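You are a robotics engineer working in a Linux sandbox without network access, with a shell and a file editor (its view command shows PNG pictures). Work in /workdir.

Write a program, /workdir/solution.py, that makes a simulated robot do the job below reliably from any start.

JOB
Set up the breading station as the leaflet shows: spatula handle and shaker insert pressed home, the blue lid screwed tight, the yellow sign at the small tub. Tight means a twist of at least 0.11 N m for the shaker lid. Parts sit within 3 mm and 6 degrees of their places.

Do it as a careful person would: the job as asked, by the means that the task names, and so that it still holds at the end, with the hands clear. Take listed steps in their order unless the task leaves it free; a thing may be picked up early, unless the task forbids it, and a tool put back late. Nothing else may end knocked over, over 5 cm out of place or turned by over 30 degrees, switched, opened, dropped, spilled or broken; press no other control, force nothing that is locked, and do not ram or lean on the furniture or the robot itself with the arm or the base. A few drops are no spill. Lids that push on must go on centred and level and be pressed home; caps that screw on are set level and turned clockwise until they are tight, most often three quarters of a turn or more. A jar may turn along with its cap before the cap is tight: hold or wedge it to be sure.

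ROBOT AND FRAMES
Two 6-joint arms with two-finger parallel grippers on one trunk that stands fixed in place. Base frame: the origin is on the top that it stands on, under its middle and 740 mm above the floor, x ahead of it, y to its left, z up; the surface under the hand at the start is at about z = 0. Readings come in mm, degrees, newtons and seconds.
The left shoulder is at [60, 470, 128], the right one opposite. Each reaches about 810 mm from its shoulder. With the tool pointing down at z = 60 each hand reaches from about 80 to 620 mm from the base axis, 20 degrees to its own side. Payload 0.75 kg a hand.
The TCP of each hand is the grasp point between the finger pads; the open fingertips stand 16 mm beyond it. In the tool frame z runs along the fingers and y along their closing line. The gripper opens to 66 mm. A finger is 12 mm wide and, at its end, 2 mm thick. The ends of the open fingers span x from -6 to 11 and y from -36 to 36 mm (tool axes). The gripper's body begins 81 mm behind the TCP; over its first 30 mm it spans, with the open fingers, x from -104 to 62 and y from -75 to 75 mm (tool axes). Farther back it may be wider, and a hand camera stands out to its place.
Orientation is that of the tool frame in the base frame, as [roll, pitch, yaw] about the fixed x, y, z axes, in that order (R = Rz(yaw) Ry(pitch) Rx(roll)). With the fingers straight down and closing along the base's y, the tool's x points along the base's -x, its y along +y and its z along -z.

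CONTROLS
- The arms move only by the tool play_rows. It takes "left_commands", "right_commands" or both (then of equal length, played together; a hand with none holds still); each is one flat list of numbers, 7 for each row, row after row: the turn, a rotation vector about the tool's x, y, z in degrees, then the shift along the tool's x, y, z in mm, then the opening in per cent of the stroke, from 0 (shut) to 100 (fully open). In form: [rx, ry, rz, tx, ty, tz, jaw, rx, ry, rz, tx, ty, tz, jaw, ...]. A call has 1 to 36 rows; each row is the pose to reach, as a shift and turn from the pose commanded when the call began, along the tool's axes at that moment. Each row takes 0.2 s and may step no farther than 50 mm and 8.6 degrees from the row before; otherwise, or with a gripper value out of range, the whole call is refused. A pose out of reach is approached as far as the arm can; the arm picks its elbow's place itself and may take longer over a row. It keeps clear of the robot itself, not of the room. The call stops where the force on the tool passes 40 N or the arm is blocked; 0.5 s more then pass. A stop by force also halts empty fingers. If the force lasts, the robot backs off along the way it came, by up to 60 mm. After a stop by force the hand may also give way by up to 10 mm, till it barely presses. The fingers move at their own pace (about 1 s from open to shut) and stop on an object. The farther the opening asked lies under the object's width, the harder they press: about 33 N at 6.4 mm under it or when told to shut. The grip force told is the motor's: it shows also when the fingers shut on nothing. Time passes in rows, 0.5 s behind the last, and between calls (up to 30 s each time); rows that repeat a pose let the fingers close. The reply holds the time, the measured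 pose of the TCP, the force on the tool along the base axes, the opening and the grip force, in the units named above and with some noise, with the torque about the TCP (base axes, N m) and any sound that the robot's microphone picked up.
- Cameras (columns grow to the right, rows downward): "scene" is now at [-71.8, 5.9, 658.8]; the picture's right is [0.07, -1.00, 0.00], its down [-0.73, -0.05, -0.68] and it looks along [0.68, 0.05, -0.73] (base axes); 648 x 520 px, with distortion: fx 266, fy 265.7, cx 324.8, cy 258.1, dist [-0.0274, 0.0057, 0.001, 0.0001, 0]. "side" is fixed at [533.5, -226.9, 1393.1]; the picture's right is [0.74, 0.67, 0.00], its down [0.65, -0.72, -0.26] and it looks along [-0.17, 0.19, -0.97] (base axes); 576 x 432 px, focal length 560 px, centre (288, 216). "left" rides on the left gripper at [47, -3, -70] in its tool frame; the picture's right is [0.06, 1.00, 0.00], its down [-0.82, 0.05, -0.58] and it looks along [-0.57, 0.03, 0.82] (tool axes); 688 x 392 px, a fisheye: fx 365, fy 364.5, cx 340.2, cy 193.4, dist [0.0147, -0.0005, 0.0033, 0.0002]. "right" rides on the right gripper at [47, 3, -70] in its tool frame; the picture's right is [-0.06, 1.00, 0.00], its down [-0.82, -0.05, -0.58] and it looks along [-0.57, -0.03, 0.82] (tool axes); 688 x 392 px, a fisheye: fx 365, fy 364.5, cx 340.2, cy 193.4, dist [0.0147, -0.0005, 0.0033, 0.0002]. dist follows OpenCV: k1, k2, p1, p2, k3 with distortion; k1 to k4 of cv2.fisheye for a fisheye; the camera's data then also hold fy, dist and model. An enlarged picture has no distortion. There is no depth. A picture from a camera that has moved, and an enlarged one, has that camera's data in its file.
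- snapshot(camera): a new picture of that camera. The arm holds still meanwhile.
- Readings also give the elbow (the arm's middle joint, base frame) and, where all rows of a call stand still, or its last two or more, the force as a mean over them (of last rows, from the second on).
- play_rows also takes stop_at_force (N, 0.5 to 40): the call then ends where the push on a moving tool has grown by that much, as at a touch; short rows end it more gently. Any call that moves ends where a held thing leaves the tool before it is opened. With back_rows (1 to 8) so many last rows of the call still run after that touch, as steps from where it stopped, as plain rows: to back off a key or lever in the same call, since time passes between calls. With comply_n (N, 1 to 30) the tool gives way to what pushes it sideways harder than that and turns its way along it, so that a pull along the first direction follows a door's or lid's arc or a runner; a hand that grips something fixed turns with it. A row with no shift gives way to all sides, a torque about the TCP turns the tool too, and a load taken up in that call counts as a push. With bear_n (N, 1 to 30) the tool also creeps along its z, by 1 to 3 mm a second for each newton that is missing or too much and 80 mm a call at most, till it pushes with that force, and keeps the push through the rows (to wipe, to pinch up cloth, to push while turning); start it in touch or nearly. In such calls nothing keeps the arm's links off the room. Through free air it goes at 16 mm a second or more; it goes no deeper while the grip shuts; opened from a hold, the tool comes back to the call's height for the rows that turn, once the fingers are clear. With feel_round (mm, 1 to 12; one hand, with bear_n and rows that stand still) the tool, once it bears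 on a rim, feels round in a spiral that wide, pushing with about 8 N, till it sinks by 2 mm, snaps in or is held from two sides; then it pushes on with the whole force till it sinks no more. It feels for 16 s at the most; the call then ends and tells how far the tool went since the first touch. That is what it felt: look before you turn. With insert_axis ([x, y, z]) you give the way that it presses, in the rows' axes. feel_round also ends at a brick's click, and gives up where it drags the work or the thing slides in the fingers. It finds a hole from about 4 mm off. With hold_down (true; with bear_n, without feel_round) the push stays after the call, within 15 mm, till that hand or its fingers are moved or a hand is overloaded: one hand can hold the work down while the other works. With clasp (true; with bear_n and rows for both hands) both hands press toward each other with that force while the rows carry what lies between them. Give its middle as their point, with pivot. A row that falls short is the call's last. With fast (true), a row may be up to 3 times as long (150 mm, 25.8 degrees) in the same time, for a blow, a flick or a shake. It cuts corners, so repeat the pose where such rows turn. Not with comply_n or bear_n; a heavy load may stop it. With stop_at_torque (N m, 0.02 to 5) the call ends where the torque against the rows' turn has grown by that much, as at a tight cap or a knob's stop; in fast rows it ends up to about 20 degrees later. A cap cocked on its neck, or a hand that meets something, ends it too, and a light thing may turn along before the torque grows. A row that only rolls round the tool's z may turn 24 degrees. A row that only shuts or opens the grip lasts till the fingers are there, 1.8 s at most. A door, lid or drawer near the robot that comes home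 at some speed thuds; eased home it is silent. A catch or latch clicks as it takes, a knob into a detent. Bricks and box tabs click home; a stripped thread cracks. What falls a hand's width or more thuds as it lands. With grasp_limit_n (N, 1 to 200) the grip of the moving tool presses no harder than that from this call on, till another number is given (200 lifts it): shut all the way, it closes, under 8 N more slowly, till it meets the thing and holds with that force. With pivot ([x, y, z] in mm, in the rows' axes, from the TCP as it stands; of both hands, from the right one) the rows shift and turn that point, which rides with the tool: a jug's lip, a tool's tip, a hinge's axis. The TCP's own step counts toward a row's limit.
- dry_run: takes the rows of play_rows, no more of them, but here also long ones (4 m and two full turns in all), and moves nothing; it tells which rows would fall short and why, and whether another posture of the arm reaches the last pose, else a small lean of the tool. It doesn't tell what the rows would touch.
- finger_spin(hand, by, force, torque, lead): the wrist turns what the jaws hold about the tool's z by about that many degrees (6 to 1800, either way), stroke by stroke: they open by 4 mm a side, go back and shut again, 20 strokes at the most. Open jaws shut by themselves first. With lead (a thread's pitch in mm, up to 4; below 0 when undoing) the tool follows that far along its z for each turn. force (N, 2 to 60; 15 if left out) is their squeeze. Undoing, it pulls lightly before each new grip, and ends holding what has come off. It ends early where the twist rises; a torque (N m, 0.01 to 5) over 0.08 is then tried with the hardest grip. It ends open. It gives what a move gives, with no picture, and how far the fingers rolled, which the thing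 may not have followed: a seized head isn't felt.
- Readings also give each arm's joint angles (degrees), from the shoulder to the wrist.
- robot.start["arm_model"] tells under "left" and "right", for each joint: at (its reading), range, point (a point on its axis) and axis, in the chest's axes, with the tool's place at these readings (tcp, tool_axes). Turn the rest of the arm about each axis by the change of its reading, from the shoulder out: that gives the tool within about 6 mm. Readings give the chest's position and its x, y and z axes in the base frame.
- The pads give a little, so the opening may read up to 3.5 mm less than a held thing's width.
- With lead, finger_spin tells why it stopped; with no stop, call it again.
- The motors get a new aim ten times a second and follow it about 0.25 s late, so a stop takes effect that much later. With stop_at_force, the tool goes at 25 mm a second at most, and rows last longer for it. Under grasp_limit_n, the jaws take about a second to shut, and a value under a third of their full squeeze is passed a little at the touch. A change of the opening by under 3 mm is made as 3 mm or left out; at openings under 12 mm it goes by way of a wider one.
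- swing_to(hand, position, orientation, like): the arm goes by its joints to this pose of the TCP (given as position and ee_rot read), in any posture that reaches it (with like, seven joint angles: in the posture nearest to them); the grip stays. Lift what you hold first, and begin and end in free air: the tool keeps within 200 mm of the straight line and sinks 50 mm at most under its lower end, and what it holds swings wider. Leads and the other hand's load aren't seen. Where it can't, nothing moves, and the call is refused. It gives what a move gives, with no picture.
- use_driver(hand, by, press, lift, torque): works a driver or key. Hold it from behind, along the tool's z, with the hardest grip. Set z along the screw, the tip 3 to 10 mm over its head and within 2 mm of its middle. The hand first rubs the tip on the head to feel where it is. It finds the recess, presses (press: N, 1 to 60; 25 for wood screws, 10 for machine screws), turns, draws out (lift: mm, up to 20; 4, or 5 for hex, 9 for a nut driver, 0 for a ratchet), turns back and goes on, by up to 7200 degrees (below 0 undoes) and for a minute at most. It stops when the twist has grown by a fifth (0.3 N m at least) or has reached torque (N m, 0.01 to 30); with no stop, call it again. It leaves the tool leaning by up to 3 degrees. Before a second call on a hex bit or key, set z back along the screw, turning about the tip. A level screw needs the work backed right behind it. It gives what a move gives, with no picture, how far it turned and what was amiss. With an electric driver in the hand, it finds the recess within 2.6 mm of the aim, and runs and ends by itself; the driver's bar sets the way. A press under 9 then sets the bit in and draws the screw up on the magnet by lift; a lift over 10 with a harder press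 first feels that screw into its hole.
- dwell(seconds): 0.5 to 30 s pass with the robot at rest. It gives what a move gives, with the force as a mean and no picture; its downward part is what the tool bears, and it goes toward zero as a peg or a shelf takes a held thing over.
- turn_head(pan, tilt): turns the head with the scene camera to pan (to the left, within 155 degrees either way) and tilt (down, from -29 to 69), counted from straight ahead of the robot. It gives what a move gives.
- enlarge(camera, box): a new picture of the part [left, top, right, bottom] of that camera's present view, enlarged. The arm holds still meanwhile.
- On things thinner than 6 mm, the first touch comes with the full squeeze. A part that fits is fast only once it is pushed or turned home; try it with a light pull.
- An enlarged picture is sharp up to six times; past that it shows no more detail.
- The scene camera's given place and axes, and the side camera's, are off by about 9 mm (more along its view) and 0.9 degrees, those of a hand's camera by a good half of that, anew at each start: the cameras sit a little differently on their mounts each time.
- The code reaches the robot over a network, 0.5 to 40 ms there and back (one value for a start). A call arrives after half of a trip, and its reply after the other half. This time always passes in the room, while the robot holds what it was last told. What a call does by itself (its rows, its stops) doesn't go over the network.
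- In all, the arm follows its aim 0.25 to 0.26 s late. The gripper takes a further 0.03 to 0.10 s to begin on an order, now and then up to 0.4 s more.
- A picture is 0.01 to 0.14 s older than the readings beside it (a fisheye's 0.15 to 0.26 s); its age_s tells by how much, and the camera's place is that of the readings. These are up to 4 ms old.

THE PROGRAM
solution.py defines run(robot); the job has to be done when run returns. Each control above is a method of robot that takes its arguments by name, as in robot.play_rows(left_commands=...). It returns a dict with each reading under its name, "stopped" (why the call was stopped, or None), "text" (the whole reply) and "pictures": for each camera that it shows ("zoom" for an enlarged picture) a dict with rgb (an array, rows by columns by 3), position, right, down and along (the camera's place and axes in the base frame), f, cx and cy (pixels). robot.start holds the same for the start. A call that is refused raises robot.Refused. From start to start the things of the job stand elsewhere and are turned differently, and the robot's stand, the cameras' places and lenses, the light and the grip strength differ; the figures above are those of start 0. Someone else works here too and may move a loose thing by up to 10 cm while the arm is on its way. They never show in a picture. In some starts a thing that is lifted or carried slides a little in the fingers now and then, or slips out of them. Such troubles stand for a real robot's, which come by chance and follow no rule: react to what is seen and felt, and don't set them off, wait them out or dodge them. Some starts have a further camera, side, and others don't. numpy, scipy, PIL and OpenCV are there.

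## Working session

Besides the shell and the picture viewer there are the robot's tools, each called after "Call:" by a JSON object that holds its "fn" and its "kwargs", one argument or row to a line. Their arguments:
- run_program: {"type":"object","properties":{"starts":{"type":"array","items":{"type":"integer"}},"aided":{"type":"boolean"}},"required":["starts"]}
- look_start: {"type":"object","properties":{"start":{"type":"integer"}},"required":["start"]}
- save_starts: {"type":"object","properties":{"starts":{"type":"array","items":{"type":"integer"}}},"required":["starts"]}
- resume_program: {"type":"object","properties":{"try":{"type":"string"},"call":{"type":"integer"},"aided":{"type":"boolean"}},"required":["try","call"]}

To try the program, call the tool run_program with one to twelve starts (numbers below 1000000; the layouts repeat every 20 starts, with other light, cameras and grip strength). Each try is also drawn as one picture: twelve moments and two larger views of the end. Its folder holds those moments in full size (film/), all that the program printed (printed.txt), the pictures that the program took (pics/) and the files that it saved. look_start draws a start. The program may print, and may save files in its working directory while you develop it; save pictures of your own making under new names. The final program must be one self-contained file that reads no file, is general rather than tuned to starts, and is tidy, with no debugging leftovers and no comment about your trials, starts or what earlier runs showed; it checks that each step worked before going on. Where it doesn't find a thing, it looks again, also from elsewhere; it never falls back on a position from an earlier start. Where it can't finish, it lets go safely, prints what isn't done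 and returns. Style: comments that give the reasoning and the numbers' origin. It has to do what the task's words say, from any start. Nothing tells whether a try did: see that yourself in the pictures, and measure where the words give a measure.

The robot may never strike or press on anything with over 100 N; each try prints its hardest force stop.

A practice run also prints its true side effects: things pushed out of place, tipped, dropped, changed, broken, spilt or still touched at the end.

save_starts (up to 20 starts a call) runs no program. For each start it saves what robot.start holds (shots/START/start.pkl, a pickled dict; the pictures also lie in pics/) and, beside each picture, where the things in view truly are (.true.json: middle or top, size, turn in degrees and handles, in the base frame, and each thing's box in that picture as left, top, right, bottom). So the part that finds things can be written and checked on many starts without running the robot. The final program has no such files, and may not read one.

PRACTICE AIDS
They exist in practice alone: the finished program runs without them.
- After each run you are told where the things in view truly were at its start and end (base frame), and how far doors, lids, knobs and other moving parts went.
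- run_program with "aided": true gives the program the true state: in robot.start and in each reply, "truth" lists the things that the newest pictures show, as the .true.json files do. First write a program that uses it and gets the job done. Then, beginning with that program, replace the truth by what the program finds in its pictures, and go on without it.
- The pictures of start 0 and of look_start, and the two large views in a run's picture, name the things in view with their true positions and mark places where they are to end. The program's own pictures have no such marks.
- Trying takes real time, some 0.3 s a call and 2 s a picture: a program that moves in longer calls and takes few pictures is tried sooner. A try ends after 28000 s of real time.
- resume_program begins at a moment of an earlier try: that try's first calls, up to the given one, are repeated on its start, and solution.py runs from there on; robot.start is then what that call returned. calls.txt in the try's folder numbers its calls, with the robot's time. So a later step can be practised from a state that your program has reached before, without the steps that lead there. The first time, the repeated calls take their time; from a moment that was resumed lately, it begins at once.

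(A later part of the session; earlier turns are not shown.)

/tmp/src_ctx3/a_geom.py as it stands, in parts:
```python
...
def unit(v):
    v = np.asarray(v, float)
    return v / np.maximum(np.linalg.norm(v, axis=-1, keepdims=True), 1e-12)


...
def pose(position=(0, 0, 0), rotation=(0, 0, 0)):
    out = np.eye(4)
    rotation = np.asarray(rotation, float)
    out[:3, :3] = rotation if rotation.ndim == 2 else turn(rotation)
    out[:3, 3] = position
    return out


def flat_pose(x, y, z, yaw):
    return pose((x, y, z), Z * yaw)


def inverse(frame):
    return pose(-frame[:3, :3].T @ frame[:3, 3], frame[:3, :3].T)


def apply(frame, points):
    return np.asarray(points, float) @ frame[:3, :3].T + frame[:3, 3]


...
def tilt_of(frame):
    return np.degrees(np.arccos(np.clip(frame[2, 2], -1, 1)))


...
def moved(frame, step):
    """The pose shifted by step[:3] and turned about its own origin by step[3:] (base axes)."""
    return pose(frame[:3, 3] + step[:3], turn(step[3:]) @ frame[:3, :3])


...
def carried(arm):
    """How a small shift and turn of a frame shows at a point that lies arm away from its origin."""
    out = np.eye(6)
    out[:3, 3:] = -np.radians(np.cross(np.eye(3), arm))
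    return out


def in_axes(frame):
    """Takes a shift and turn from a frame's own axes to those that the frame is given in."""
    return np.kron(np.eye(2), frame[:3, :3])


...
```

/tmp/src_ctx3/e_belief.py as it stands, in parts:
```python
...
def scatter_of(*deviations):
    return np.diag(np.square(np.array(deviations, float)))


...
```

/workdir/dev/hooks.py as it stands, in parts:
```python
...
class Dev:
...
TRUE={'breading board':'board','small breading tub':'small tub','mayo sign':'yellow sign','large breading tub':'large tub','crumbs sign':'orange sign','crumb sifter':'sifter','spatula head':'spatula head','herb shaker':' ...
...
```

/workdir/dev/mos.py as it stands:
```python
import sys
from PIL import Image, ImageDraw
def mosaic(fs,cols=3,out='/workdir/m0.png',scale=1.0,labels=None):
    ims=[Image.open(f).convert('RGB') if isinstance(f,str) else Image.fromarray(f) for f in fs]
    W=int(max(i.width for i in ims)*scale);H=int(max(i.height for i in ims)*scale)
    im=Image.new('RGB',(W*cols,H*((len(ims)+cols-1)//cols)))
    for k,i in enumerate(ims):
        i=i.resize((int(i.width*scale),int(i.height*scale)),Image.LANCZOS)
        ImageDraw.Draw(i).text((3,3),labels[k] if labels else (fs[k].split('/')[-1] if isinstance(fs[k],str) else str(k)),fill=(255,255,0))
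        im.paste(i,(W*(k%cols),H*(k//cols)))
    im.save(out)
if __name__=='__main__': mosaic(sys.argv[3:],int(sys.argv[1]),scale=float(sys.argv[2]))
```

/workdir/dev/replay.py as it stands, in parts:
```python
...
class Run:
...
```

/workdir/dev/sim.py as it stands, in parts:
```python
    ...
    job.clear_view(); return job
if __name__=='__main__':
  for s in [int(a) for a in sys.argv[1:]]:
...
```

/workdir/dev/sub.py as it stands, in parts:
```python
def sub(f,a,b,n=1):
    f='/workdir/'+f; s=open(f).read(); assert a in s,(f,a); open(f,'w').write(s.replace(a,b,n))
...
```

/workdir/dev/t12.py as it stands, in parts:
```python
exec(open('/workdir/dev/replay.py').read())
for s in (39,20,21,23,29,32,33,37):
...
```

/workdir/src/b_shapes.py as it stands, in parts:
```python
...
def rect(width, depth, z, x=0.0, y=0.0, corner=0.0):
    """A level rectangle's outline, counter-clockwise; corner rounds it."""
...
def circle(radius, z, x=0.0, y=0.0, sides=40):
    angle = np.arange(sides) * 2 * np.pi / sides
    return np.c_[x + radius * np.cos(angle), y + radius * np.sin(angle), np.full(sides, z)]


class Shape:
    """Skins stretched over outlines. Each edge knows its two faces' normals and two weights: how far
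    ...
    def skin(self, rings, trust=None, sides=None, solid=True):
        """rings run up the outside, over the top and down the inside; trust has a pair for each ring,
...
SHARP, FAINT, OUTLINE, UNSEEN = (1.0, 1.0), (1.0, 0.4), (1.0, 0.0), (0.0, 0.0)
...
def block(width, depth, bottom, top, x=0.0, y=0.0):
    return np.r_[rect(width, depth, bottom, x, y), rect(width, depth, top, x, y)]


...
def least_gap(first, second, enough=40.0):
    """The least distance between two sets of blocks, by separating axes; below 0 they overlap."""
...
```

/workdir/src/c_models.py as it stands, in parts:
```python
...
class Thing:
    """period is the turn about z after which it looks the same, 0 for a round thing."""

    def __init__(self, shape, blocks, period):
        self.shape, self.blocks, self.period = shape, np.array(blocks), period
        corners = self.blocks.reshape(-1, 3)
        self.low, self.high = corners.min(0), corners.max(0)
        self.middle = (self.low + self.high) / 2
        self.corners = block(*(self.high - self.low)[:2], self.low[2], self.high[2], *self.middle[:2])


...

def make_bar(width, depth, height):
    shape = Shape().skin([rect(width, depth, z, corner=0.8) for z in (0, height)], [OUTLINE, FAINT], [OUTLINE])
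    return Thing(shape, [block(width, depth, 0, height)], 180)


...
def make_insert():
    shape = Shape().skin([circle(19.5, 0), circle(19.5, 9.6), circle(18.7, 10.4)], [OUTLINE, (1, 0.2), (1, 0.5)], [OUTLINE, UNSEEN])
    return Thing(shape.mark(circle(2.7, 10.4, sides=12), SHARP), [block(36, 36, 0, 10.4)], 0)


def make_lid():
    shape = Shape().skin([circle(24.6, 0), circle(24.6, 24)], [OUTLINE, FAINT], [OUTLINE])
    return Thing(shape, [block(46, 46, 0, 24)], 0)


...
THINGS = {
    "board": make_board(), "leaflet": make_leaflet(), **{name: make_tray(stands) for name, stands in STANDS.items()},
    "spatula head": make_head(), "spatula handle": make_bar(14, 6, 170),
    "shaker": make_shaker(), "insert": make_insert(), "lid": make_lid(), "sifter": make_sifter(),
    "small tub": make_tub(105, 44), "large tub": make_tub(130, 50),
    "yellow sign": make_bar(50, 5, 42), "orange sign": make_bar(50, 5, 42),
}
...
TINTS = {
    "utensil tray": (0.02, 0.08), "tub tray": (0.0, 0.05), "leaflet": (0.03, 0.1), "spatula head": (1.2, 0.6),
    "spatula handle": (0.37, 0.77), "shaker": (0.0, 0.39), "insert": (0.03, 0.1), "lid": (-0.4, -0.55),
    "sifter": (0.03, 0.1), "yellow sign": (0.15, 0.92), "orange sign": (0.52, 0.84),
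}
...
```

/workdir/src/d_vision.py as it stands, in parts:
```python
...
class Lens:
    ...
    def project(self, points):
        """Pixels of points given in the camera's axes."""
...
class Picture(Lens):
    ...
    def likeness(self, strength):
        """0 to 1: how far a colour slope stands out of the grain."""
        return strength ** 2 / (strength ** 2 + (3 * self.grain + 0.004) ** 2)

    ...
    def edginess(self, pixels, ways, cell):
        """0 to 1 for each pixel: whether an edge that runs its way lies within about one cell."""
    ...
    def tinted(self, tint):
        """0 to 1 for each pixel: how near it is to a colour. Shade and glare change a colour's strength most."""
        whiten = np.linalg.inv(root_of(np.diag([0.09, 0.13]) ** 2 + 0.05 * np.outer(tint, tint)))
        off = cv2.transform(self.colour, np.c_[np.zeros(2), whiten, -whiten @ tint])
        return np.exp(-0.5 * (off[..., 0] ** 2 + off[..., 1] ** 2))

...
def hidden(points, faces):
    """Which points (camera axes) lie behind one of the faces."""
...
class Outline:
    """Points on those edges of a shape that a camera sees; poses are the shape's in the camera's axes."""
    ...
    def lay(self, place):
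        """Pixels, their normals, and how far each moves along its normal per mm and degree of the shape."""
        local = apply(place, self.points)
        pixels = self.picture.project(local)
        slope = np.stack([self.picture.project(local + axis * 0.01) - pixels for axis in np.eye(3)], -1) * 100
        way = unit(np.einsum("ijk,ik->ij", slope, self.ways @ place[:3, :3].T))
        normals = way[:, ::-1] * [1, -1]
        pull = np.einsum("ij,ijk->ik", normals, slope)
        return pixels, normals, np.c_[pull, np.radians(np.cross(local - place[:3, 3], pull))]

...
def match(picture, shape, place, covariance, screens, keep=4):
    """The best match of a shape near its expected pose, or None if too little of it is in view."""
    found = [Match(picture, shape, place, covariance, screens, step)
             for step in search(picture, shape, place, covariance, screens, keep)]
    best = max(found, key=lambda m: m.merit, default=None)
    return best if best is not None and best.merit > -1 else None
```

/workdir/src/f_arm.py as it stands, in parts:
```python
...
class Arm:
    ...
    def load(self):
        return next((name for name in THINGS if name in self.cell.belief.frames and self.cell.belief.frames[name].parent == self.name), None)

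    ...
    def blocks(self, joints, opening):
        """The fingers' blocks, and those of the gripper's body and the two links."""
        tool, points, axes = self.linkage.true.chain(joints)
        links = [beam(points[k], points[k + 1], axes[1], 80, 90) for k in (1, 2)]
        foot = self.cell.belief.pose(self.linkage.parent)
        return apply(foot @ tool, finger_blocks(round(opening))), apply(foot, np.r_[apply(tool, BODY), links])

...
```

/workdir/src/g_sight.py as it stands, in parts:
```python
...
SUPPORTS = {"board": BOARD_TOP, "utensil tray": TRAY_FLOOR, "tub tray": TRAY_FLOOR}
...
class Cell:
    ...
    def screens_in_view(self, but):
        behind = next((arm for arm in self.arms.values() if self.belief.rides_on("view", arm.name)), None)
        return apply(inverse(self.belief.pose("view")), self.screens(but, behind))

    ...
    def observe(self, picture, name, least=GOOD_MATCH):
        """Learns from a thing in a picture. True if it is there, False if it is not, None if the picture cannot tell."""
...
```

View /workdir/m0.png

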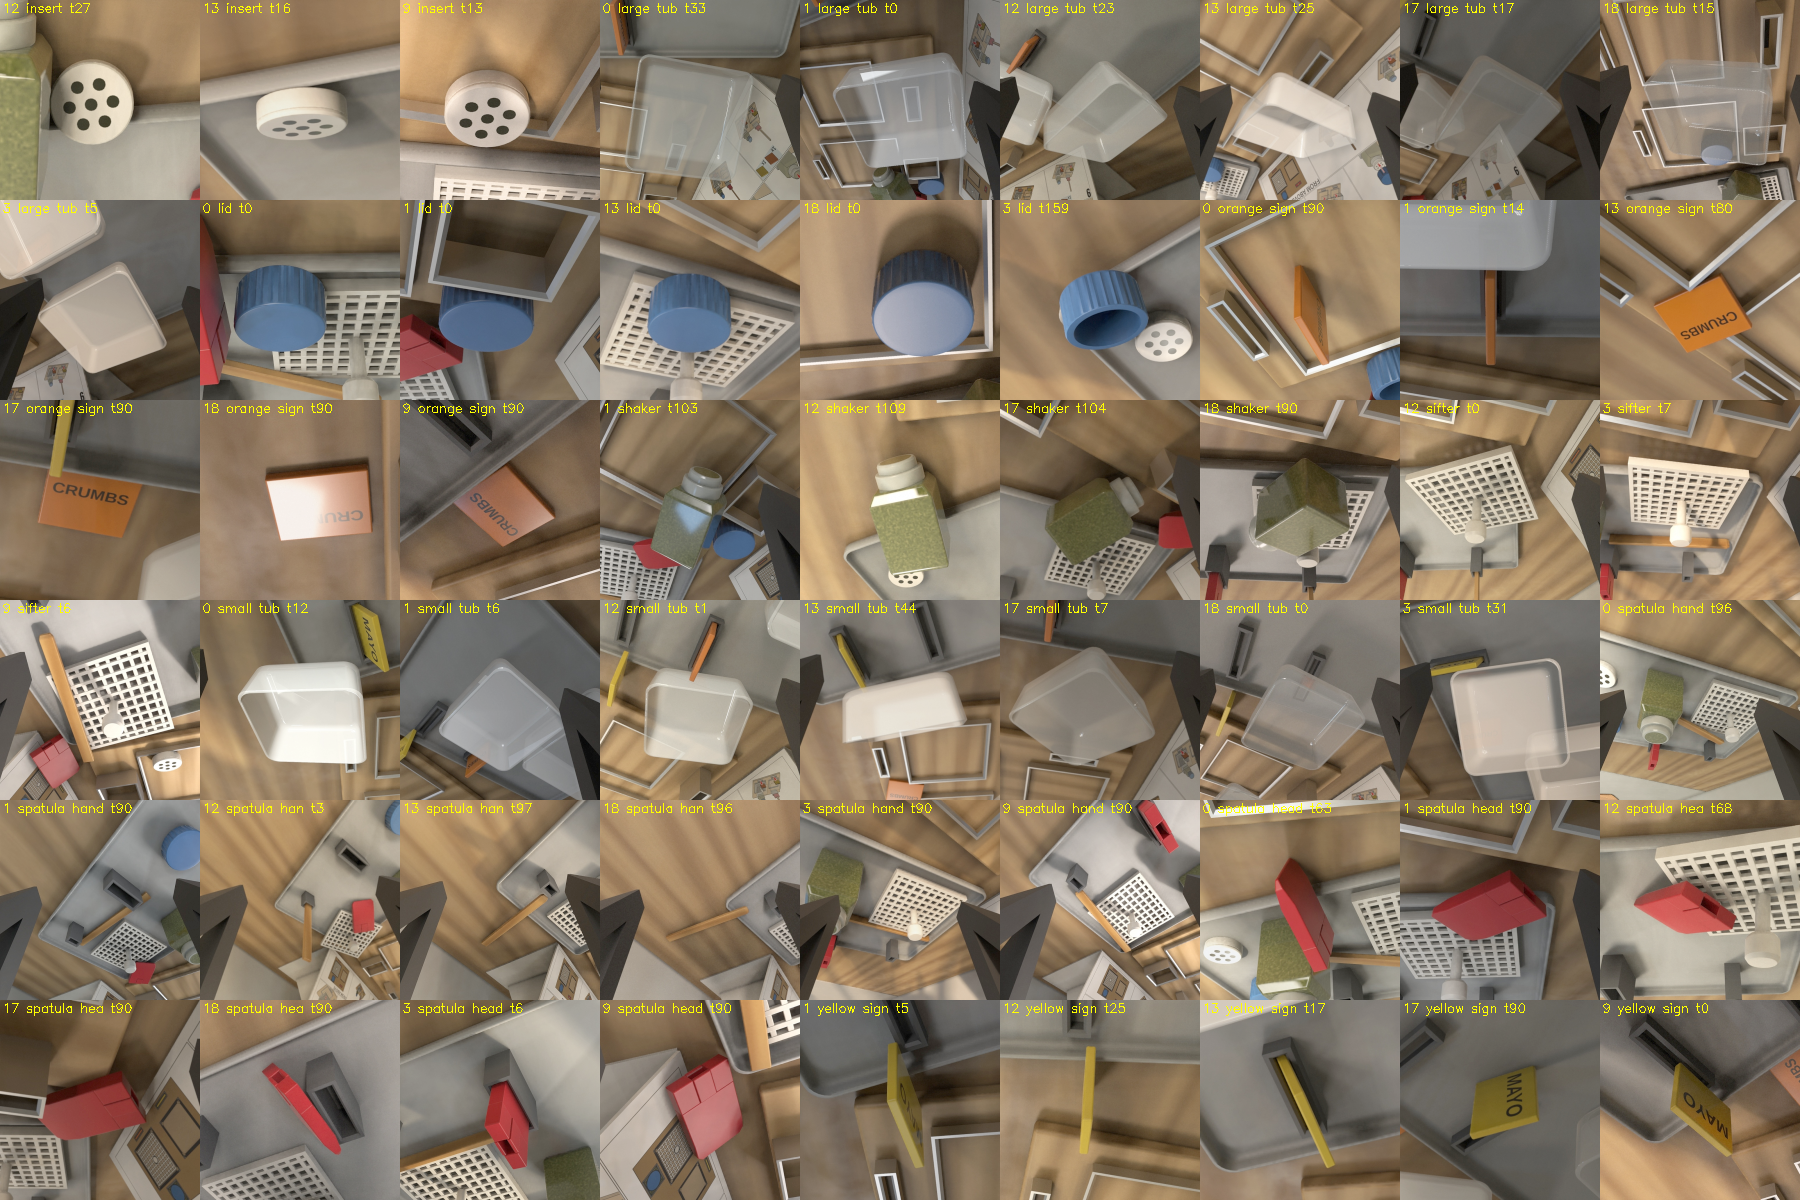

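```bash
cd /workdir && cat > dev/drops.py <<'E'
def drop_cases():
    out=[]
    for d in sorted(glob.glob('/workdir/runs/020_start*')):
        views={v['name']:v['views'] for v in pickle.load(open(d+'/drops.pkl','rb'))}
        es=sorted((pickle.load(open(f,'rb'))['extra'] for f in glob.glob(d+'/cp_dropped*')),key=lambda e:e['after'])
        full=[int(l.split()[3]) for l in open(d+'/log.txt') if ' picture ' in l and 'scene f 2' in l]
        for e in es:
            e['before']=max(k for k in full if k<e['after'])
            out.append(dict(e,run=d.split('/')[-1],dir=d,views=views.get(e['name'],[]),cp='dropped_'+e['name'].replace(' ','_'),id=d.split('start')[1]+' '+e['name']))
    return sorted(out,key=lambda c:c['name'])
E
python3 - <<'E'
exec(open('/workdir/dev/lib.py').read()); exec(open('/workdir/dev/drops.py').read())
ims=[]
def col(f):
    rgb=cv2.imread(f)[...,::-1]
    red, green, blue = cv2.split(np.log(cv2.GaussianBlur(rgb.astype(np.float32), (0, 0), 0.9) + 25))
    return rgb,cv2.merge([(red + green + blue) / 3, 1.2 * (red - green), 1.2 * ((red + green) / 2 - blue)])
for c in drop_cases():
    if c['id'] not in ('18 spatula handle','13 spatula handle','1 large tub','13 insert','9 sifter','17 orange sign'): continue
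    g=lambda k:glob.glob(f"{c['dir']}/raw/{k:03d}_*")[0]
    (a,A),(b,B)=col(g(c['before'])),col(g(c['after']))
    d=B-A; print(c['id'],np.median(d,axis=(0,1)),np.median(np.abs(d),axis=(0,1))*100)
    d=np.linalg.norm(d-np.median(d,axis=(0,1)),axis=2)
    im=np.hstack([b[100:400,80:580,::-1],np.dstack([np.clip(d*1000,0,255).astype(np.uint8)]*3)[100:400,80:580]]); ims.append(im)
cv2.imwrite('m1.png',cv2.resize(np.vstack([np.hstack(ims[i:i+2]) for i in range(0,6,2)]),None,fx=.8,fy=.8,interpolation=cv2.INTER_AREA))
E
```

```text
Traceback (most recent call last):
  File "<stdin>", line 7, in <module>
  File "<string>", line 8, in drop_cases
ValueError: max() iterable argument is empty
```

View /workdir/m1.png

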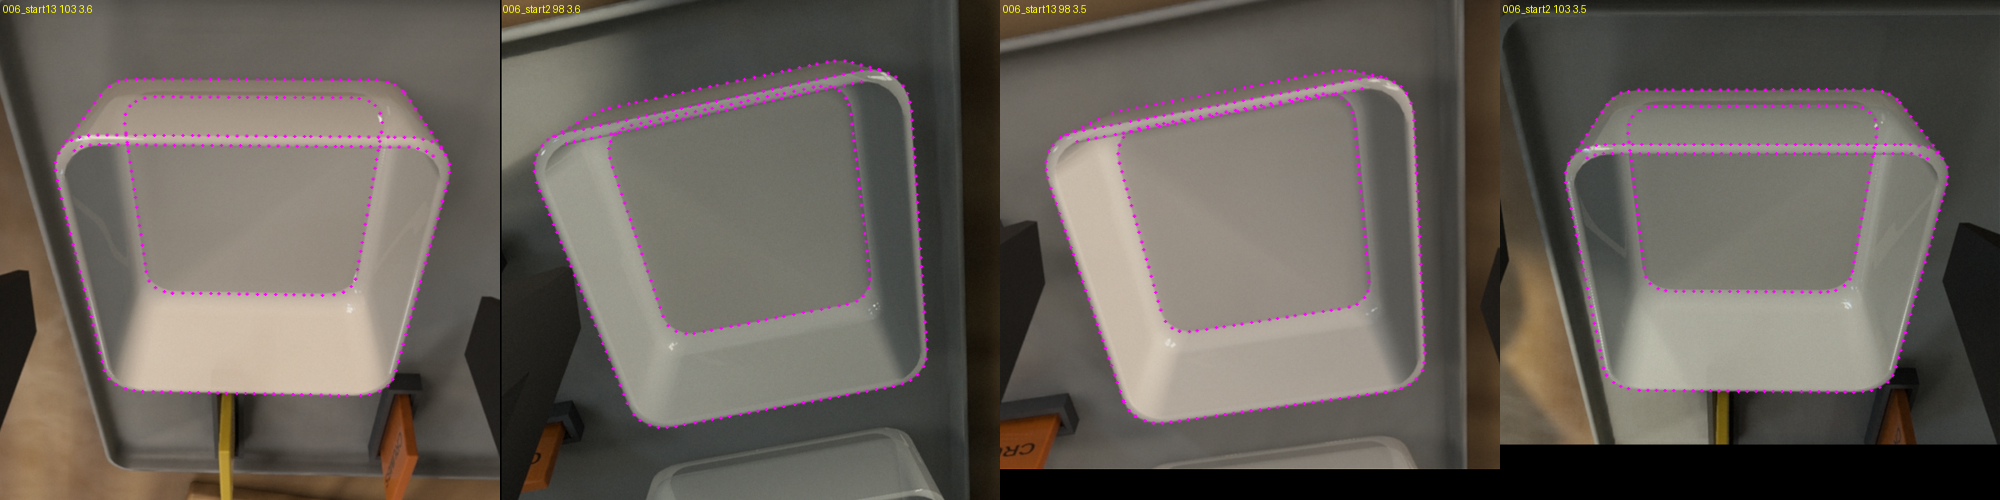

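```bash
cd /workdir && grep " picture .* scene" runs/020_start0/log.txt | sed -n 12,24p | awk '{printf "%s:%s ",$4,$7}'; echo; sed -i "s/full=\[int(l.split()\[3\]) for l in open(d+'\/log.txt') if ' picture ' in l and 'scene f 2' in l\]/full=[int(l.split()[3]) for l in open(d+'\/log.txt') if ' picture ' in l and ' scene f ' in l and float(l.split()[-1])<400]/" dev/drops.py
cat > /tmp/d.py <<'E'
exec(open('/workdir/dev/lib.py').read()); exec(open('/workdir/dev/drops.py').read())
ims=[]
def col(f):
    rgb=cv2.imread(f)[...,::-1]
    red, green, blue = cv2.split(np.log(cv2.GaussianBlur(rgb.astype(np.float32), (0, 0), 0.9) + 25))
    return rgb,cv2.merge([(red + green + blue) / 3, 1.2 * (red - green), 1.2 * ((red + green) / 2 - blue)])
for c in drop_cases():
    if c['id'] not in ('18 spatula handle','13 spatula handle','1 large tub','13 insert','9 sifter','17 orange sign'): continue
    g=lambda k:glob.glob(f"{c['dir']}/raw/{k:03d}_*")[0]
    (a,A),(b,B)=col(g(c['before'])),col(g(c['after']))
    d=B-A; print(c['id'],c['before'],c['after'],np.median(d,axis=(0,1)),np.median(np.abs(d),axis=(0,1))*100)
    d=np.linalg.norm(d-np.median(d,axis=(0,1)),axis=2)
    im=np.hstack([b[100:400,80:580,::-1],np.dstack([np.clip(d*1000,0,255).astype(np.uint8)]*3)[100:400,80:580]]); ims.append(im)
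cv2.imwrite('m1.png',cv2.resize(np.vstack([np.hstack(ims[i:i+2]) for i in range(0,6,2)]),None,fx=.8,fy=.8,interpolation=cv2.INTER_AREA))
E
python3 /tmp/d.py
```

```text
15:1552 17:1568 19:1553 21:1559 22:266 23:806 24:776 25:1312 26:1465 28:920 30:266 31:805 32:776 
13 insert 75 87 [ 0. -0.  0.] [0.77 0.45 0.53]
1 large tub 101 111 [-0. -0. -0.] [0.83 0.49 0.56]
17 orange sign 89 100 [-0.  0. -0.] [0.65 0.38 0.49]
9 sifter 98 110 [-0.  0. -0.] [1.08 0.58 0.66]
13 spatula handle 54 65 [ 0.  0. -0.] [0.77 0.46 0.54]
18 spatula handle 52 66 [-0.  0.  0.] [1.04 0.57 0.57]
```

View /workdir/m1.png

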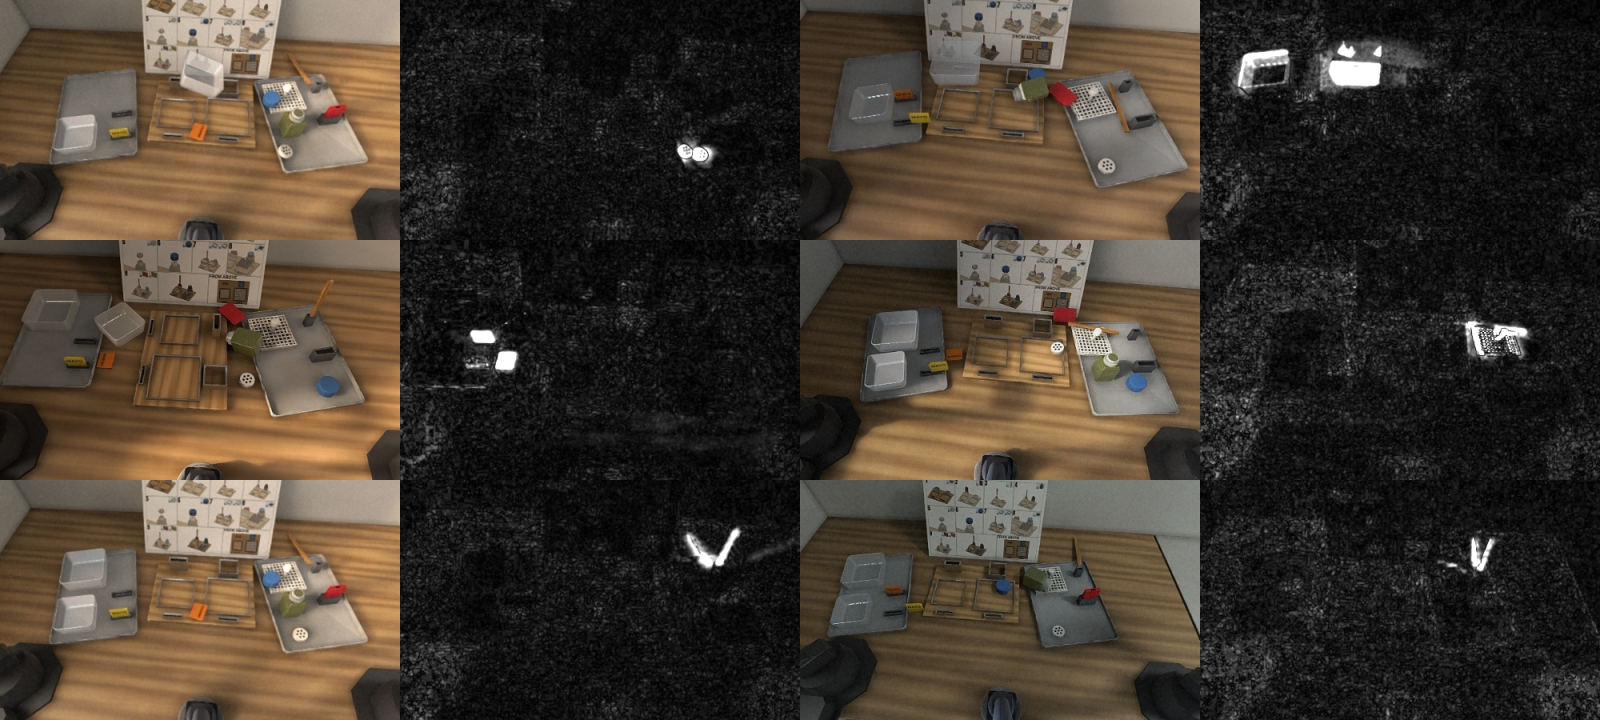

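```bash
cd /workdir && cat dev/sub.py && cp -r src /tmp/src_ctx5 && cat > src/g_sight2.py <<'E'


# ---------------------------------------------------------------------------------------------
# A part that fell can lie anyhow, so its pose is sought in several pictures at once.
# ---------------------------------------------------------------------------------------------

class View:
    """A picture that is kept, with the camera's pose, what hides things in it, and how likely each pixel is a given thing's."""

    def __init__(self, cell, picture, name, likely=1.0):
        self.picture, self.inverse, self.screens = picture, inverse(cell.belief.pose("view")), cell.screens_in_view(name)
        self.likely = np.float32(likely * (picture.tinted(TINTS[name]) if name in TINTS else np.ones(picture.size[::-1])))
        self.blurred = functools.cache(lambda cell: cv2.GaussianBlur(self.likely, (0, 0), cell / 2))
        self.busy = cv2.dilate(picture.likeness(np.linalg.norm(np.dstack(picture.slopes), axis=2) / 3), np.ones((5, 5)))

    def at(self, image, pixels):
        column, row = (np.clip(pixels[..., k] + 0.5, 0, self.picture.size[k] - 1).astype(np.int32) for k in (0, 1))
        return image[row, column]


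class Hunt:
    """Many guesses climb toward a better fit of a thing's colour and edges to all views, from coarse to fine."""

    def __init__(self, name, views):
        self.thing, self.views, self.random = THINGS[name], views, np.random.default_rng(0)
        shape, blocks, self.half = self.thing.shape, self.thing.blocks - self.thing.middle, (self.thing.high - self.thing.low) / 2
        ways = shape.edges[:, 1] - shape.edges[:, 0]
        # An edge between two facets of a rounded side is seldom an outline, so it gets fewer points.
        bend = np.degrees(np.arccos(np.clip((shape.normals[:, 0] * shape.normals[:, 1]).sum(1), -1, 1)))
        run = np.cumsum(np.linalg.norm(ways, axis=1) * np.maximum(shape.trust[:, 0] * np.minimum(bend + 10, 100) / 100, shape.trust[:, 1]))
        marks = (np.arange(130) + 0.5) * run[-1] / 130
        edge = np.searchsorted(run, marks)
        points = shape.edges[edge, 1] - ways[edge] * ((run[edge] - marks) / np.diff(run, prepend=0)[edge])[:, None] - self.thing.middle
        self.points, self.normals, self.trust = np.float32([points, points + unit(ways[edge])]), shape.normals[edge], shape.trust[edge]
        sides = blocks[:, [1, 3, 4]] - blocks[:, :1]
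        volume = np.abs(np.linalg.det(sides))
        which = self.random.choice(len(blocks), 48, p=volume / volume.sum())
        self.bulk = np.float32(blocks[which, 0] + np.einsum("ij,ijk->ik", self.random.uniform(size=(48, 3)), sides[which]))

    def scores(self, turns, middles, scale, edges=True):
        """How well each pose fits, within about scale mm. It cannot lie below the table."""
        total = np.minimum(middles[:, 2] + (turns[:, 2] @ (self.thing.blocks.reshape(-1, 3) - self.thing.middle).T).min(1) + scale, 0) / 20
        for view in self.views:
            axes, origins = np.float32(view.inverse[:3, :3] @ turns), np.float32(apply(view.inverse, middles))
            picture, across = view.picture, axes.transpose(0, 2, 1)
            cell = int(2 ** np.clip(np.round(np.log2(scale * picture.focal[0] / np.linalg.norm(origins[0]))), 0, 4))
            total += 0.6 * view.at(view.blurred(cell), picture.project(self.bulk @ across + origins[:, None])).mean(1)
            if edges:
                pixels, ahead = (picture.project(points @ across + origins[:, None]) for points in self.points)
                eye = -np.einsum("nij,ni->nj", axes, origins)
                first, second = ((eye @ n.T - (n * self.points[0]).sum(1)) / np.linalg.norm(eye, axis=1)[:, None] for n in self.normals.transpose(1, 0, 2))
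                weight = np.where(np.minimum(first, second) > 0.2, self.trust[:, 1], self.trust[:, 0]) * (np.maximum(first, second) > -0.1)
                total += (picture.edginess(pixels, ahead - pixels, cell) * weight).sum(1) / (weight.sum(1) + 5)
        return total

    def best(self, turns, middles, scale, count):
        """The best poses that differ by more than scale; those that a turn about z makes alike count as one."""
        score = np.concatenate([self.scores(turns[k:k + 1000], middles[k:k + 1000], scale) for k in range(0, len(turns), 1000)])
        spin = turns[:, :, :1] * turns[:, None, :, 0] * self.half[0] * (self.thing.period == 180)
        marks = np.c_[middles, turns[:, :, 2] * self.half.max(), spin.reshape(-1, 9) / 2]
        if self.thing.period == 90:
            marks = np.c_[marks, (turns[:, :, 0] ** 4 + turns[:, :, 1] ** 4) * self.half[0]]
        order, chosen = np.argsort(-score), []
        while len(order) and len(chosen) < count:
            chosen.append(order[0])
            order = order[np.linalg.norm(marks[order] - marks[order[0]], axis=1) > scale]
        return turns[chosen], middles[chosen]

    def guesses(self, eye, spot, spread):
        """Poses for the thing, best first. It lies within about spread mm of the line from an eye to a spot of the table."""
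        count, random = 60000, self.random
        # Most things that fall stay near upright, and most come to lie low.
        tilted = Rotation.from_rotvec(random.normal(size=(count // 2, 3)) * [0.4, 0.4, 0]) * Rotation.from_rotvec(np.outer(random.uniform(0, 2 * np.pi, count // 2), Z))
        turns = np.r_[tilted.as_matrix(), Rotation.from_quat(random.normal(size=(count // 2, 4))).as_matrix()]
        heights = 70 * random.uniform(size=count) ** 2 - (turns[:, 2] @ (self.thing.corners - self.thing.middle).T).min(1)
        middles = spot + np.outer(heights / eye[2], eye - spot) + random.normal(size=(count, 3)) * [spread, spread, 0]
        coarse = np.clip(self.half.max() / 5, 5, 10)
        better = np.argsort(-np.concatenate([self.scores(turns[k:k + 5000], middles[k:k + 5000], coarse, False) for k in range(0, count, 5000)]))[:12000]
        turns, middles = turns[better], middles[better]
        levers = np.sqrt((self.half ** 2).sum() - self.half ** 2)
        for scale, number in zip(coarse * np.array([1, 0.6, 0.35, 0.2]), (160, 80, 40, 16)):
            turns, middles = self.best(turns, middles, scale, number)
            for _ in range(5):
                steps = random.normal(size=(len(turns), 24, 6)) * random.uniform(0.2, 1, (len(turns), 24, 1)) * scale
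                steps[:, 0] = 0
                turned = turns[:, None] @ Rotation.from_rotvec(steps[..., 3:].reshape(-1, 3) / levers).as_matrix().reshape(-1, 24, 3, 3)
                slid = middles[:, None] + steps[..., :3]
                climb = np.arange(len(turns)), self.scores(turned.reshape(-1, 3, 3), slid.reshape(-1, 3), scale).reshape(-1, 24).argmax(1)
                turns, middles = turned[climb], slid[climb]
        return [pose(middle - rotation @ self.thing.middle, rotation) for rotation, middle in zip(*self.best(turns, middles, 4.0, 6))]

    def refine(self, place):
        """Draws a guess onto the edges of all views. Returns how well it then fits them, and the pose."""
        lever = carried(-place[:3, :3] @ self.thing.middle)
        for slack in (2.0, 1.0):
            scatter = scatter_of(*[slack] * 3, *np.degrees(slack / np.sqrt((self.half ** 2).sum() - self.half ** 2)))
            scatter, fits = lever @ in_axes(place) @ scatter @ in_axes(place).T @ lever.T, []
            for view in self.views:
                # Each view is itself off by about 0.7 mm.
                axes, own = in_axes(view.inverse), scatter_of(0.7, 0.7, 0.7, 0.2, 0.2, 0.2)
                fit = match(view.picture, self.thing.shape, view.inverse @ place, axes @ (scatter + own) @ axes.T, view.screens, keep=1)
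                if fit and fit.count >= 25:
                    gain = scatter @ np.linalg.inv(scatter + own)
                    place = moved(place, gain @ axes.T @ fit.step)
                    scatter = scatter - gain @ (scatter + own - np.linalg.inv(np.linalg.inv(scatter + own) + axes.T @ fit.information @ axes)) @ gain.T
                    fits.append((fit.quality, min(fit.count, 100)))
        quality, weight = np.array(fits + [(0, 20)]).T
        return quality @ weight / weight.sum(), place

    def pattern(self, place):
        """Above 0 if the views show a pattern where the thing has one, below 0 if it is plain there."""
        total = 0.0
        for view, (points, normal) in itertools.product(self.views, self.thing.patterns):
            local = apply(view.inverse @ place, points)
            slant = -unit(local.mean(0)) @ (view.inverse @ place)[:3, :3] @ normal
            if slant > 0.3:
                total += slant * ((view.at(view.busy, view.picture.project(local)) - 0.45) * ~hidden(local, view.screens)).mean()
        return total
E
python3 - <<'E'
import sys; sys.path.insert(0,'/workdir/dev')
exec(open('/workdir/dev/sub.py').read())
f='/workdir/src/c_models.py'
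s=open(f).read()
s=s.replace('''    """period is the turn about z after which it looks the same, 0 for a round thing."""

    def __init__(self, shape, blocks, period):
        self.shape, self.blocks, self.period = shape, np.array(blocks), period
''','''    """period is the turn about z after which it looks the same, 0 for a round thing. Where its outline is the same
    upside down, patterns tell which way up it is: points on print, holes or a hollow's rim, with the face's normal."""

    def __init__(self, shape, blocks, period, patterns=()):
        self.shape, self.blocks, self.period, self.patterns = shape, np.array(blocks), period, patterns
''')
s=s.replace('''def make_bar(width, depth, height):
    shape = Shape().skin([rect(width, depth, z, corner=0.8) for z in (0, height)], [OUTLINE, FAINT], [OUTLINE])
    return Thing(shape, [block(width, depth, 0, height)], 180)
''','''def make_bar(width, depth, height, patterns=()):
    shape = Shape().skin([rect(width, depth, z, corner=0.8) for z in (0, height)], [OUTLINE, FAINT], [OUTLINE])
    return Thing(shape, [block(width, depth, 0, height)], 180, patterns)


def make_sign():
    word = np.array([[x, 0, z] for x in range(-16, 17, 2) for z in (29, 32)])
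    return make_bar(50, 5, 42, [(word + 2.5 * side, side) for side in (Y, -Y)])
''')
s=s.replace('[block(36, 36, 0, 10.4)], 0)','[block(36, 36, 0, 10.4)], 0, [(circle(2.7, 10.4), Z)])')
s=s.replace('[block(46, 46, 0, 24)], 0)','[block(46, 46, 0, 24)], 0, [(circle(20, 0), -Z)])')
s=s.replace('"yellow sign": make_bar(50, 5, 42), "orange sign": make_bar(50, 5, 42)','"yellow sign": make_sign(), "orange sign": make_sign()')
open(f,'w').write(s)
E
cat > dev/hunt_test.py <<'E'
exec(open('/workdir/dev/replay.py').read()); exec(open('/workdir/dev/drops.py').read())
Dev.save=False
runs={}
def prepare(c):
    R=runs.setdefault(c['run'],Run(c['run'])); job=R.job(c['cp']); cell=job.cell; b=job.belief; name=c['name']
    before=R.view(job,c['before']); after=R.view(job,c['after'])
    d=np.linalg.norm(after.colour-before.colour,axis=2); changed=np.clip((d-3*np.median(d))/(3*np.median(d)),0,1)
    old=restore_old(c)
    mask=np.zeros(d.shape,np.uint8); px=after.project(apply(inverse(b.pose('view'))@old,THINGS[name].corners))
    cv2.fillConvexPoly(mask,cv2.convexHull(px.astype(np.int32)),1); mask=cv2.dilate(mask,np.ones((3,3)))
    wide=View(cell,after,name,np.where(mask,0.6,changed))
    size=np.sort(THINGS[name].high-THINGS[name].low)[1:].mean()/2.6
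    heat=cv2.GaussianBlur(wide.likely*changed*np.where(mask,0.35,1),(0,0),size/3)
    eye=b.pose('view')[:3,3]
    grid=np.array(np.meshgrid(np.arange(60,700,4.),np.arange(-700,700,4.),0)).reshape(3,-1).T
    h=wide.at(heat,after.project(apply(wide.inverse,grid)))/(1+(np.linalg.norm(grid[:,:2]-c['last'][:2,3],axis=1)/250)**2)
    spot=grid[h.argmax()]
    views=[wide,View(cell,R.view(job,c['after']+3),name)]
    for k in c['views']:
        p=R.view(job,k)
        for s in SUPPORTS: 
            if least_gap(b.blocks([s]),np.array([block(1,1,0,1,*spot[:2])]),300)<120: cell.observe(p,s)
        views.append(View(cell,p,name))
    return job,views,eye,spot
def restore_old(c):
    t=[t for t in runs[c['run']].log[0][2]['truth'] if TRUE.get(t['name'])==c['name']][0]
    return flat_pose(*t['centre'][:2],4,t['yaw'])
def offs(job,c,place):
    tb=Dev.truth['board']; B=flat_pose(*tb['centre'][:2],0,tb['yaw'])@inverse(job.belief.pose('board'))
    return apply(B@place,THINGS[c['name']].middle)-c['t']['centre']
if __name__=='__main__':
  for c in drop_cases():
    if len(sys.argv)>1 and not any(a in c['id'] for a in sys.argv[1:]): continue
    job,views,eye,spot=prepare(c); name=c['name']; t0=time.process_time()
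    hunt=Hunt(name,views); gs=hunt.guesses(eye,spot,8+0.25*np.max(hunt.half)); t1=time.process_time()
    hunt.views=views[1:]
    fits=[hunt.refine(g) for g in gs]; k=int(np.argmax([f[0] for f in fits])); q,place=fits[k]
    flip=place@pose(2*THINGS[name].middle*[0,1,1],X*180); pa=(hunt.pattern(place),hunt.pattern(flip))
    if pa[1]>pa[0]: place=flip
    o=offs(job,c,place); tt=tilt_of(place); te=abs(tt-c['t']['tilt']) if 'handle' not in name else min(abs(tt-c['t']['tilt']),abs(180-tt-c['t']['tilt']))
    sc=np.array(c['t']['centre']); se=np.linalg.norm((spot+(eye-spot)*sc[2]/eye[2]-sc)[:2])
    print(f"{'OK ' if np.linalg.norm(o)<4 and te<5 else 'BAD'} {c['id']:18} v{len(views)-2} spot {se:.0f} q {q:.2f} k{k} off {o.round().astype(int)} tilt {tt:.0f}/{c['t']['tilt']}",f"pat {pa[0]:.2f} {pa[1]:.2f}" if THINGS[name].patterns else '',f"{t1-t0:.0f}+{time.process_time()-t1:.0f}s",flush=True)
    ims=[]
    for v in views[1:]:
        ol=Outline(v.picture,THINGS[name].shape,v.inverse@place,v.screens,count=120); px=ol.lay(v.inverse@place)[0] if len(ol.points) else np.zeros((1,2))
        m=v.picture.project(apply(v.inverse,sc-0)); r=max(np.max(hunt.half)*1.7*v.picture.focal[0]/np.linalg.norm(apply(v.inverse,sc)),20); k=120/r
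        im=cv2.warpAffine(cv2.LUT(v.picture.rgb,(255*(np.arange(256)/255)**.7).astype(np.uint8)),np.array([[k,0,120-k*m[0]],[0,k,120-k*m[1]]]),(240,240))
        for p in (px-m)*k+120: cv2.circle(im,tuple(np.rint(p).astype(int)),1,(255,0,255),-1)
        ims.append(im)
    while len(ims)<3: ims.append(ims[0]*0)
    im=np.hstack(ims); cv2.putText(im,c['id'],(2,12),0,.45,(255,255,0),1); cv2.imwrite(f"/tmp/w/h_{c['id'].replace(' ','_')}.png",im[...,::-1])
E
(python3 dev/hunt_test.py insert large lid orange shaker > /tmp/h1.txt 2>&1 &) ; timeout 560 python3 dev/hunt_test.py sifter small spatula yellow > /tmp/h2.txt 2>&1; cat /tmp/h1.txt /tmp/h2.txt
```

```text
def sub(f,a,b,n=1):
    f='/workdir/'+f; s=open(f).read(); assert a in s,(f,a); open(f,'w').write(s.replace(a,b,n))
def cut(f,a,b,new):
    f='/workdir/'+f; s=open(f).read(); i=s.index(a); j=s.index(b,i) if b else len(s); open(f,'w').write(s[:i]+new+s[j:])
OK  0 insert           v2 spot 7 q 0.84 k1 off [ 1  0 -1] tilt 1/0 pat 0.00 1.07 7+1s
OK  1 insert           v1 spot 20 q 0.72 k1 off [ 0 -1 -1] tilt 2/0 pat 0.00 0.80 6+1s
BAD 12 insert          v2 spot 148 q 0.28 k0 off [ -86 -137   10] tilt 130/27 pat 0.00 -0.50 8+2s
OK  13 insert          v2 spot 6 q 0.75 k1 off [ 0  0 -1] tilt 15/16 pat 0.00 0.84 8+1s
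OK  17 insert          v2 spot 4 q 0.78 k1 off [ 0  0 -1] tilt 1/0 pat 0.00 0.84 6+1s
OK  9 insert           v2 spot 1 q 0.83 k5 off [ 0  0 -1] tilt 13/13 pat 0.00 1.05 8+2s
OK  0 large tub        v1 spot 41 q 0.58 k0 off [ 2  0 -2] tilt 32/33  5+3s
OK  1 large tub        v2 spot 38 q 0.60 k0 off [0 0 0] tilt 0/0  7+2s
OK  12 large tub       v1 spot 35 q 0.48 k1 off [ 0 -1  0] tilt 23/23  6+3s
OK  13 large tub       v2 spot 35 q 0.46 k0 off [0 0 0] tilt 25/25  7+4s
OK  17 large tub       v1 spot 37 q 0.46 k1 off [-2 -1  0] tilt 17/17  5+3s
OK  18 large tub       v2 spot 16 q 0.50 k0 off [1 0 0] tilt 15/15  9+1s
OK  3 large tub        v1 spot 40 q 0.62 k0 off [1 1 0] tilt 6/5  7+1s
OK  0 lid              v2 spot 12 q 0.68 k1 off [ 0  0 -1] tilt 1/0 pat -0.34 0.00 7+1s
OK  1 lid              v2 spot 2 q 0.84 k1 off [ 1 -1  0] tilt 1/0 pat -0.44 0.00 7+1s
OK  12 lid             v1 spot 11 q 0.82 k0 off [ 0  0 -1] tilt 2/0 pat -0.35 0.00 5+1s
OK  13 lid             v2 spot 2 q 0.75 k0 off [ 1  0 -1] tilt 1/0 pat -0.52 0.00 8+1s
OK  17 lid             v1 spot 24 q 0.80 k0 off [-1 -1 -2] tilt 1/0 pat -0.42 0.00 6+1s
OK  18 lid             v2 spot 9 q 0.80 k0 off [ 1 -1 -1] tilt 1/0 pat -0.65 0.00 8+2s
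OK  3 lid              v2 spot 3 q 0.77 k0 off [-1  1  1] tilt 159/159 pat 0.81 0.00 7+1s
OK  9 lid              v1 spot 6 q 0.80 k0 off [ 0  0 -1] tilt 1/0 pat -0.36 0.00 6+1s
OK  0 orange sign      v2 spot 13 q 0.73 k1 off [1 0 0] tilt 90/90 pat -0.25 0.23 7+2s
OK  1 orange sign      v1 spot 4 q 0.71 k1 off [1 0 1] tilt 13/14 pat -0.10 0.29 6+1s
BAD 12 orange sign     v1 spot 7 q 0.77 k2 off [ 1  0 -1] tilt 179/0 pat 0.35 0.35 6+1s
OK  13 orange sign     v2 spot 22 q 0.79 k1 off [ 1  0 -1] tilt 79/80 pat -0.72 0.48 8+1s
OK  17 orange sign     v1 spot 9 q 0.63 k0 off [ 0  0 -1] tilt 91/90 pat 0.50 -0.58 6+1s
OK  18 orange sign     v2 spot 8 q 0.80 k1 off [ 0  0 -1] tilt 90/90 pat -0.87 0.32 7+1s
OK  9 orange sign      v2 spot 2 q 0.75 k0 off [ 2  1 -1] tilt 90/90 pat 0.48 -0.79 7+2s
OK  0 shaker           v2 spot 27 q 0.60 k0 off [-1  0 -1] tilt 1/0  7+0s
OK  1 shaker           v2 spot 12 q 0.64 k0 off [1 0 0] tilt 103/103  8+3s
OK  12 shaker          v2 spot 44 q 0.57 k0 off [ 0 -1  2] tilt 108/109  8+1s
OK  13 shaker          v2 spot 36 q 0.58 k0 off [0 0 0] tilt 1/0  9+1s
BAD 17 shaker          v2 spot 21 q 0.27 k1 off [  6 -38  12] tilt 121/104  8+4s
OK  18 shaker          v2 spot 22 q 0.50 k1 off [ 1 -1 -1] tilt 90/90  8+1s
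OK  0 sifter           v2 spot 76 q 0.62 k2 off [ 1 -1  1] tilt 0/0  7+1s
OK  12 sifter          v2 spot 45 q 0.67 k1 off [ 2 -2  1] tilt 0/0  7+1s
OK  13 sifter          v1 spot 72 q 0.64 k1 off [ 1 -1  0] tilt 0/0  7+1s
OK  17 sifter          v2 spot 55 q 0.73 k0 off [-1 -1  2] tilt 0/0  7+1s
OK  3 sifter           v2 spot 43 q 0.67 k1 off [0 0 2] tilt 6/7  8+1s
OK  9 sifter           v1 spot 63 q 0.58 k1 off [1 0 1] tilt 6/6  6+1s
OK  0 small tub        v2 spot 26 q 0.59 k0 off [1 0 0] tilt 12/12  7+3s
OK  1 small tub        v1 spot 31 q 0.60 k0 off [0 0 0] tilt 6/6  6+1s
OK  12 small tub       v1 spot 20 q 0.59 k1 off [ 1 -1  0] tilt 1/1  6+1s
OK  13 small tub       v2 spot 14 q 0.56 k1 off [1 0 0] tilt 44/44  7+4s
OK  17 small tub       v1 spot 10 q 0.57 k0 off [-1  0 -1] tilt 7/7  5+4s
OK  18 small tub       v1 spot 7 q 0.51 k1 off [0 0 0] tilt 0/0  7+3s
OK  3 small tub        v1 spot 53 q 0.65 k2 off [0 0 1] tilt 31/31  6+2s
BAD 9 small tub        v1 spot 158 q 0.45 k3 off [-118  -60  125] tilt 118/0  6+3s
OK  0 spatula handle   v2 spot 43 q 0.74 k1 off [-1 -2 -1] tilt 84/96  8+3s
BAD 1 spatula handle   v1 spot 11 q 0.38 k3 off [-52  42  89] tilt 33/90  6+3s
BAD 12 spatula handle  v1 spot 36 q 0.34 k0 off [ 26 -14  -7] tilt 44/3  6+2s
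OK  13 spatula handle  v1 spot 9 q 0.74 k3 off [-1  2  1] tilt 97/97  6+2s
OK  18 spatula handle  v1 spot 5 q 0.71 k2 off [ 3 -2  0] tilt 96/96  6+2s
BAD 3 spatula handle   v2 spot 230 q 0.34 k1 off [ 175 -177   -8] tilt 89/90  7+2s
OK  9 spatula handle   v1 spot 33 q 0.76 k0 off [ 1  0 -1] tilt 91/90  6+2s
OK  0 spatula head     v2 spot 4 q 0.62 k1 off [ 0 -1  1] tilt 63/63  7+2s
OK  1 spatula head     v2 spot 8 q 0.70 k0 off [ 1  0 -1] tilt 90/90  7+1s
OK  12 spatula head    v2 spot 7 q 0.60 k0 off [-1 -2  3] tilt 68/68  8+2s
OK  17 spatula head    v2 spot 7 q 0.66 k0 off [-1 -1 -1] tilt 90/90  8+1s
OK  18 spatula head    v1 spot 10 q 0.64 k1 off [ 2 -2  0] tilt 91/90  6+3s
OK  3 spatula head     v1 spot 12 q 0.51 k3 off [ 3 -3  1] tilt 4/6  6+3s
OK  9 spatula head     v1 spot 11 q 0.66 k0 off [ 1  0 -1] tilt 90/90  6+1s
OK  0 yellow sign      v1 spot 9 q 0.76 k0 off [1 0 1] tilt 2/0 pat 0.27 0.13 6+1s
OK  1 yellow sign      v2 spot 5 q 0.80 k1 off [ 1  1 -1] tilt 5/5 pat -0.16 0.26 8+1s
OK  12 yellow sign     v1 spot 7 q 0.78 k0 off [1 0 0] tilt 25/25 pat 0.27 -0.10 6+1s
OK  13 yellow sign     v2 spot 3 q 0.74 k0 off [ 1  0 -1] tilt 17/17 pat 0.38 0.03 8+1s
OK  17 yellow sign     v1 spot 4 q 0.75 k2 off [ 0  0 -1] tilt 91/90 pat 0.37 -0.29 6+1s
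OK  18 yellow sign     v1 spot 5 q 0.73 k1 off [0 0 0] tilt 0/0 pat -0.11 0.26 6+1s
OK  9 yellow sign      v2 spot 13 q 0.82 k1 off [0 0 0] tilt 0/0 pat -0.21 0.32 8+1s
```

```bash
cd /tmp/w && python3 -c "
import cv2,numpy as np
f=['17_shaker','1_spatula_handle','3_spatula_handle','12_orange_sign','12_insert','13_large_tub']
i=[cv2.imread(f'h_{x}.png') for x in f]
cv2.imwrite('/workdir/m0.png',np.vstack([np.hstack(i[k:k+2]) for k in (0,2,4)]))"
```

```text
(no output)
```

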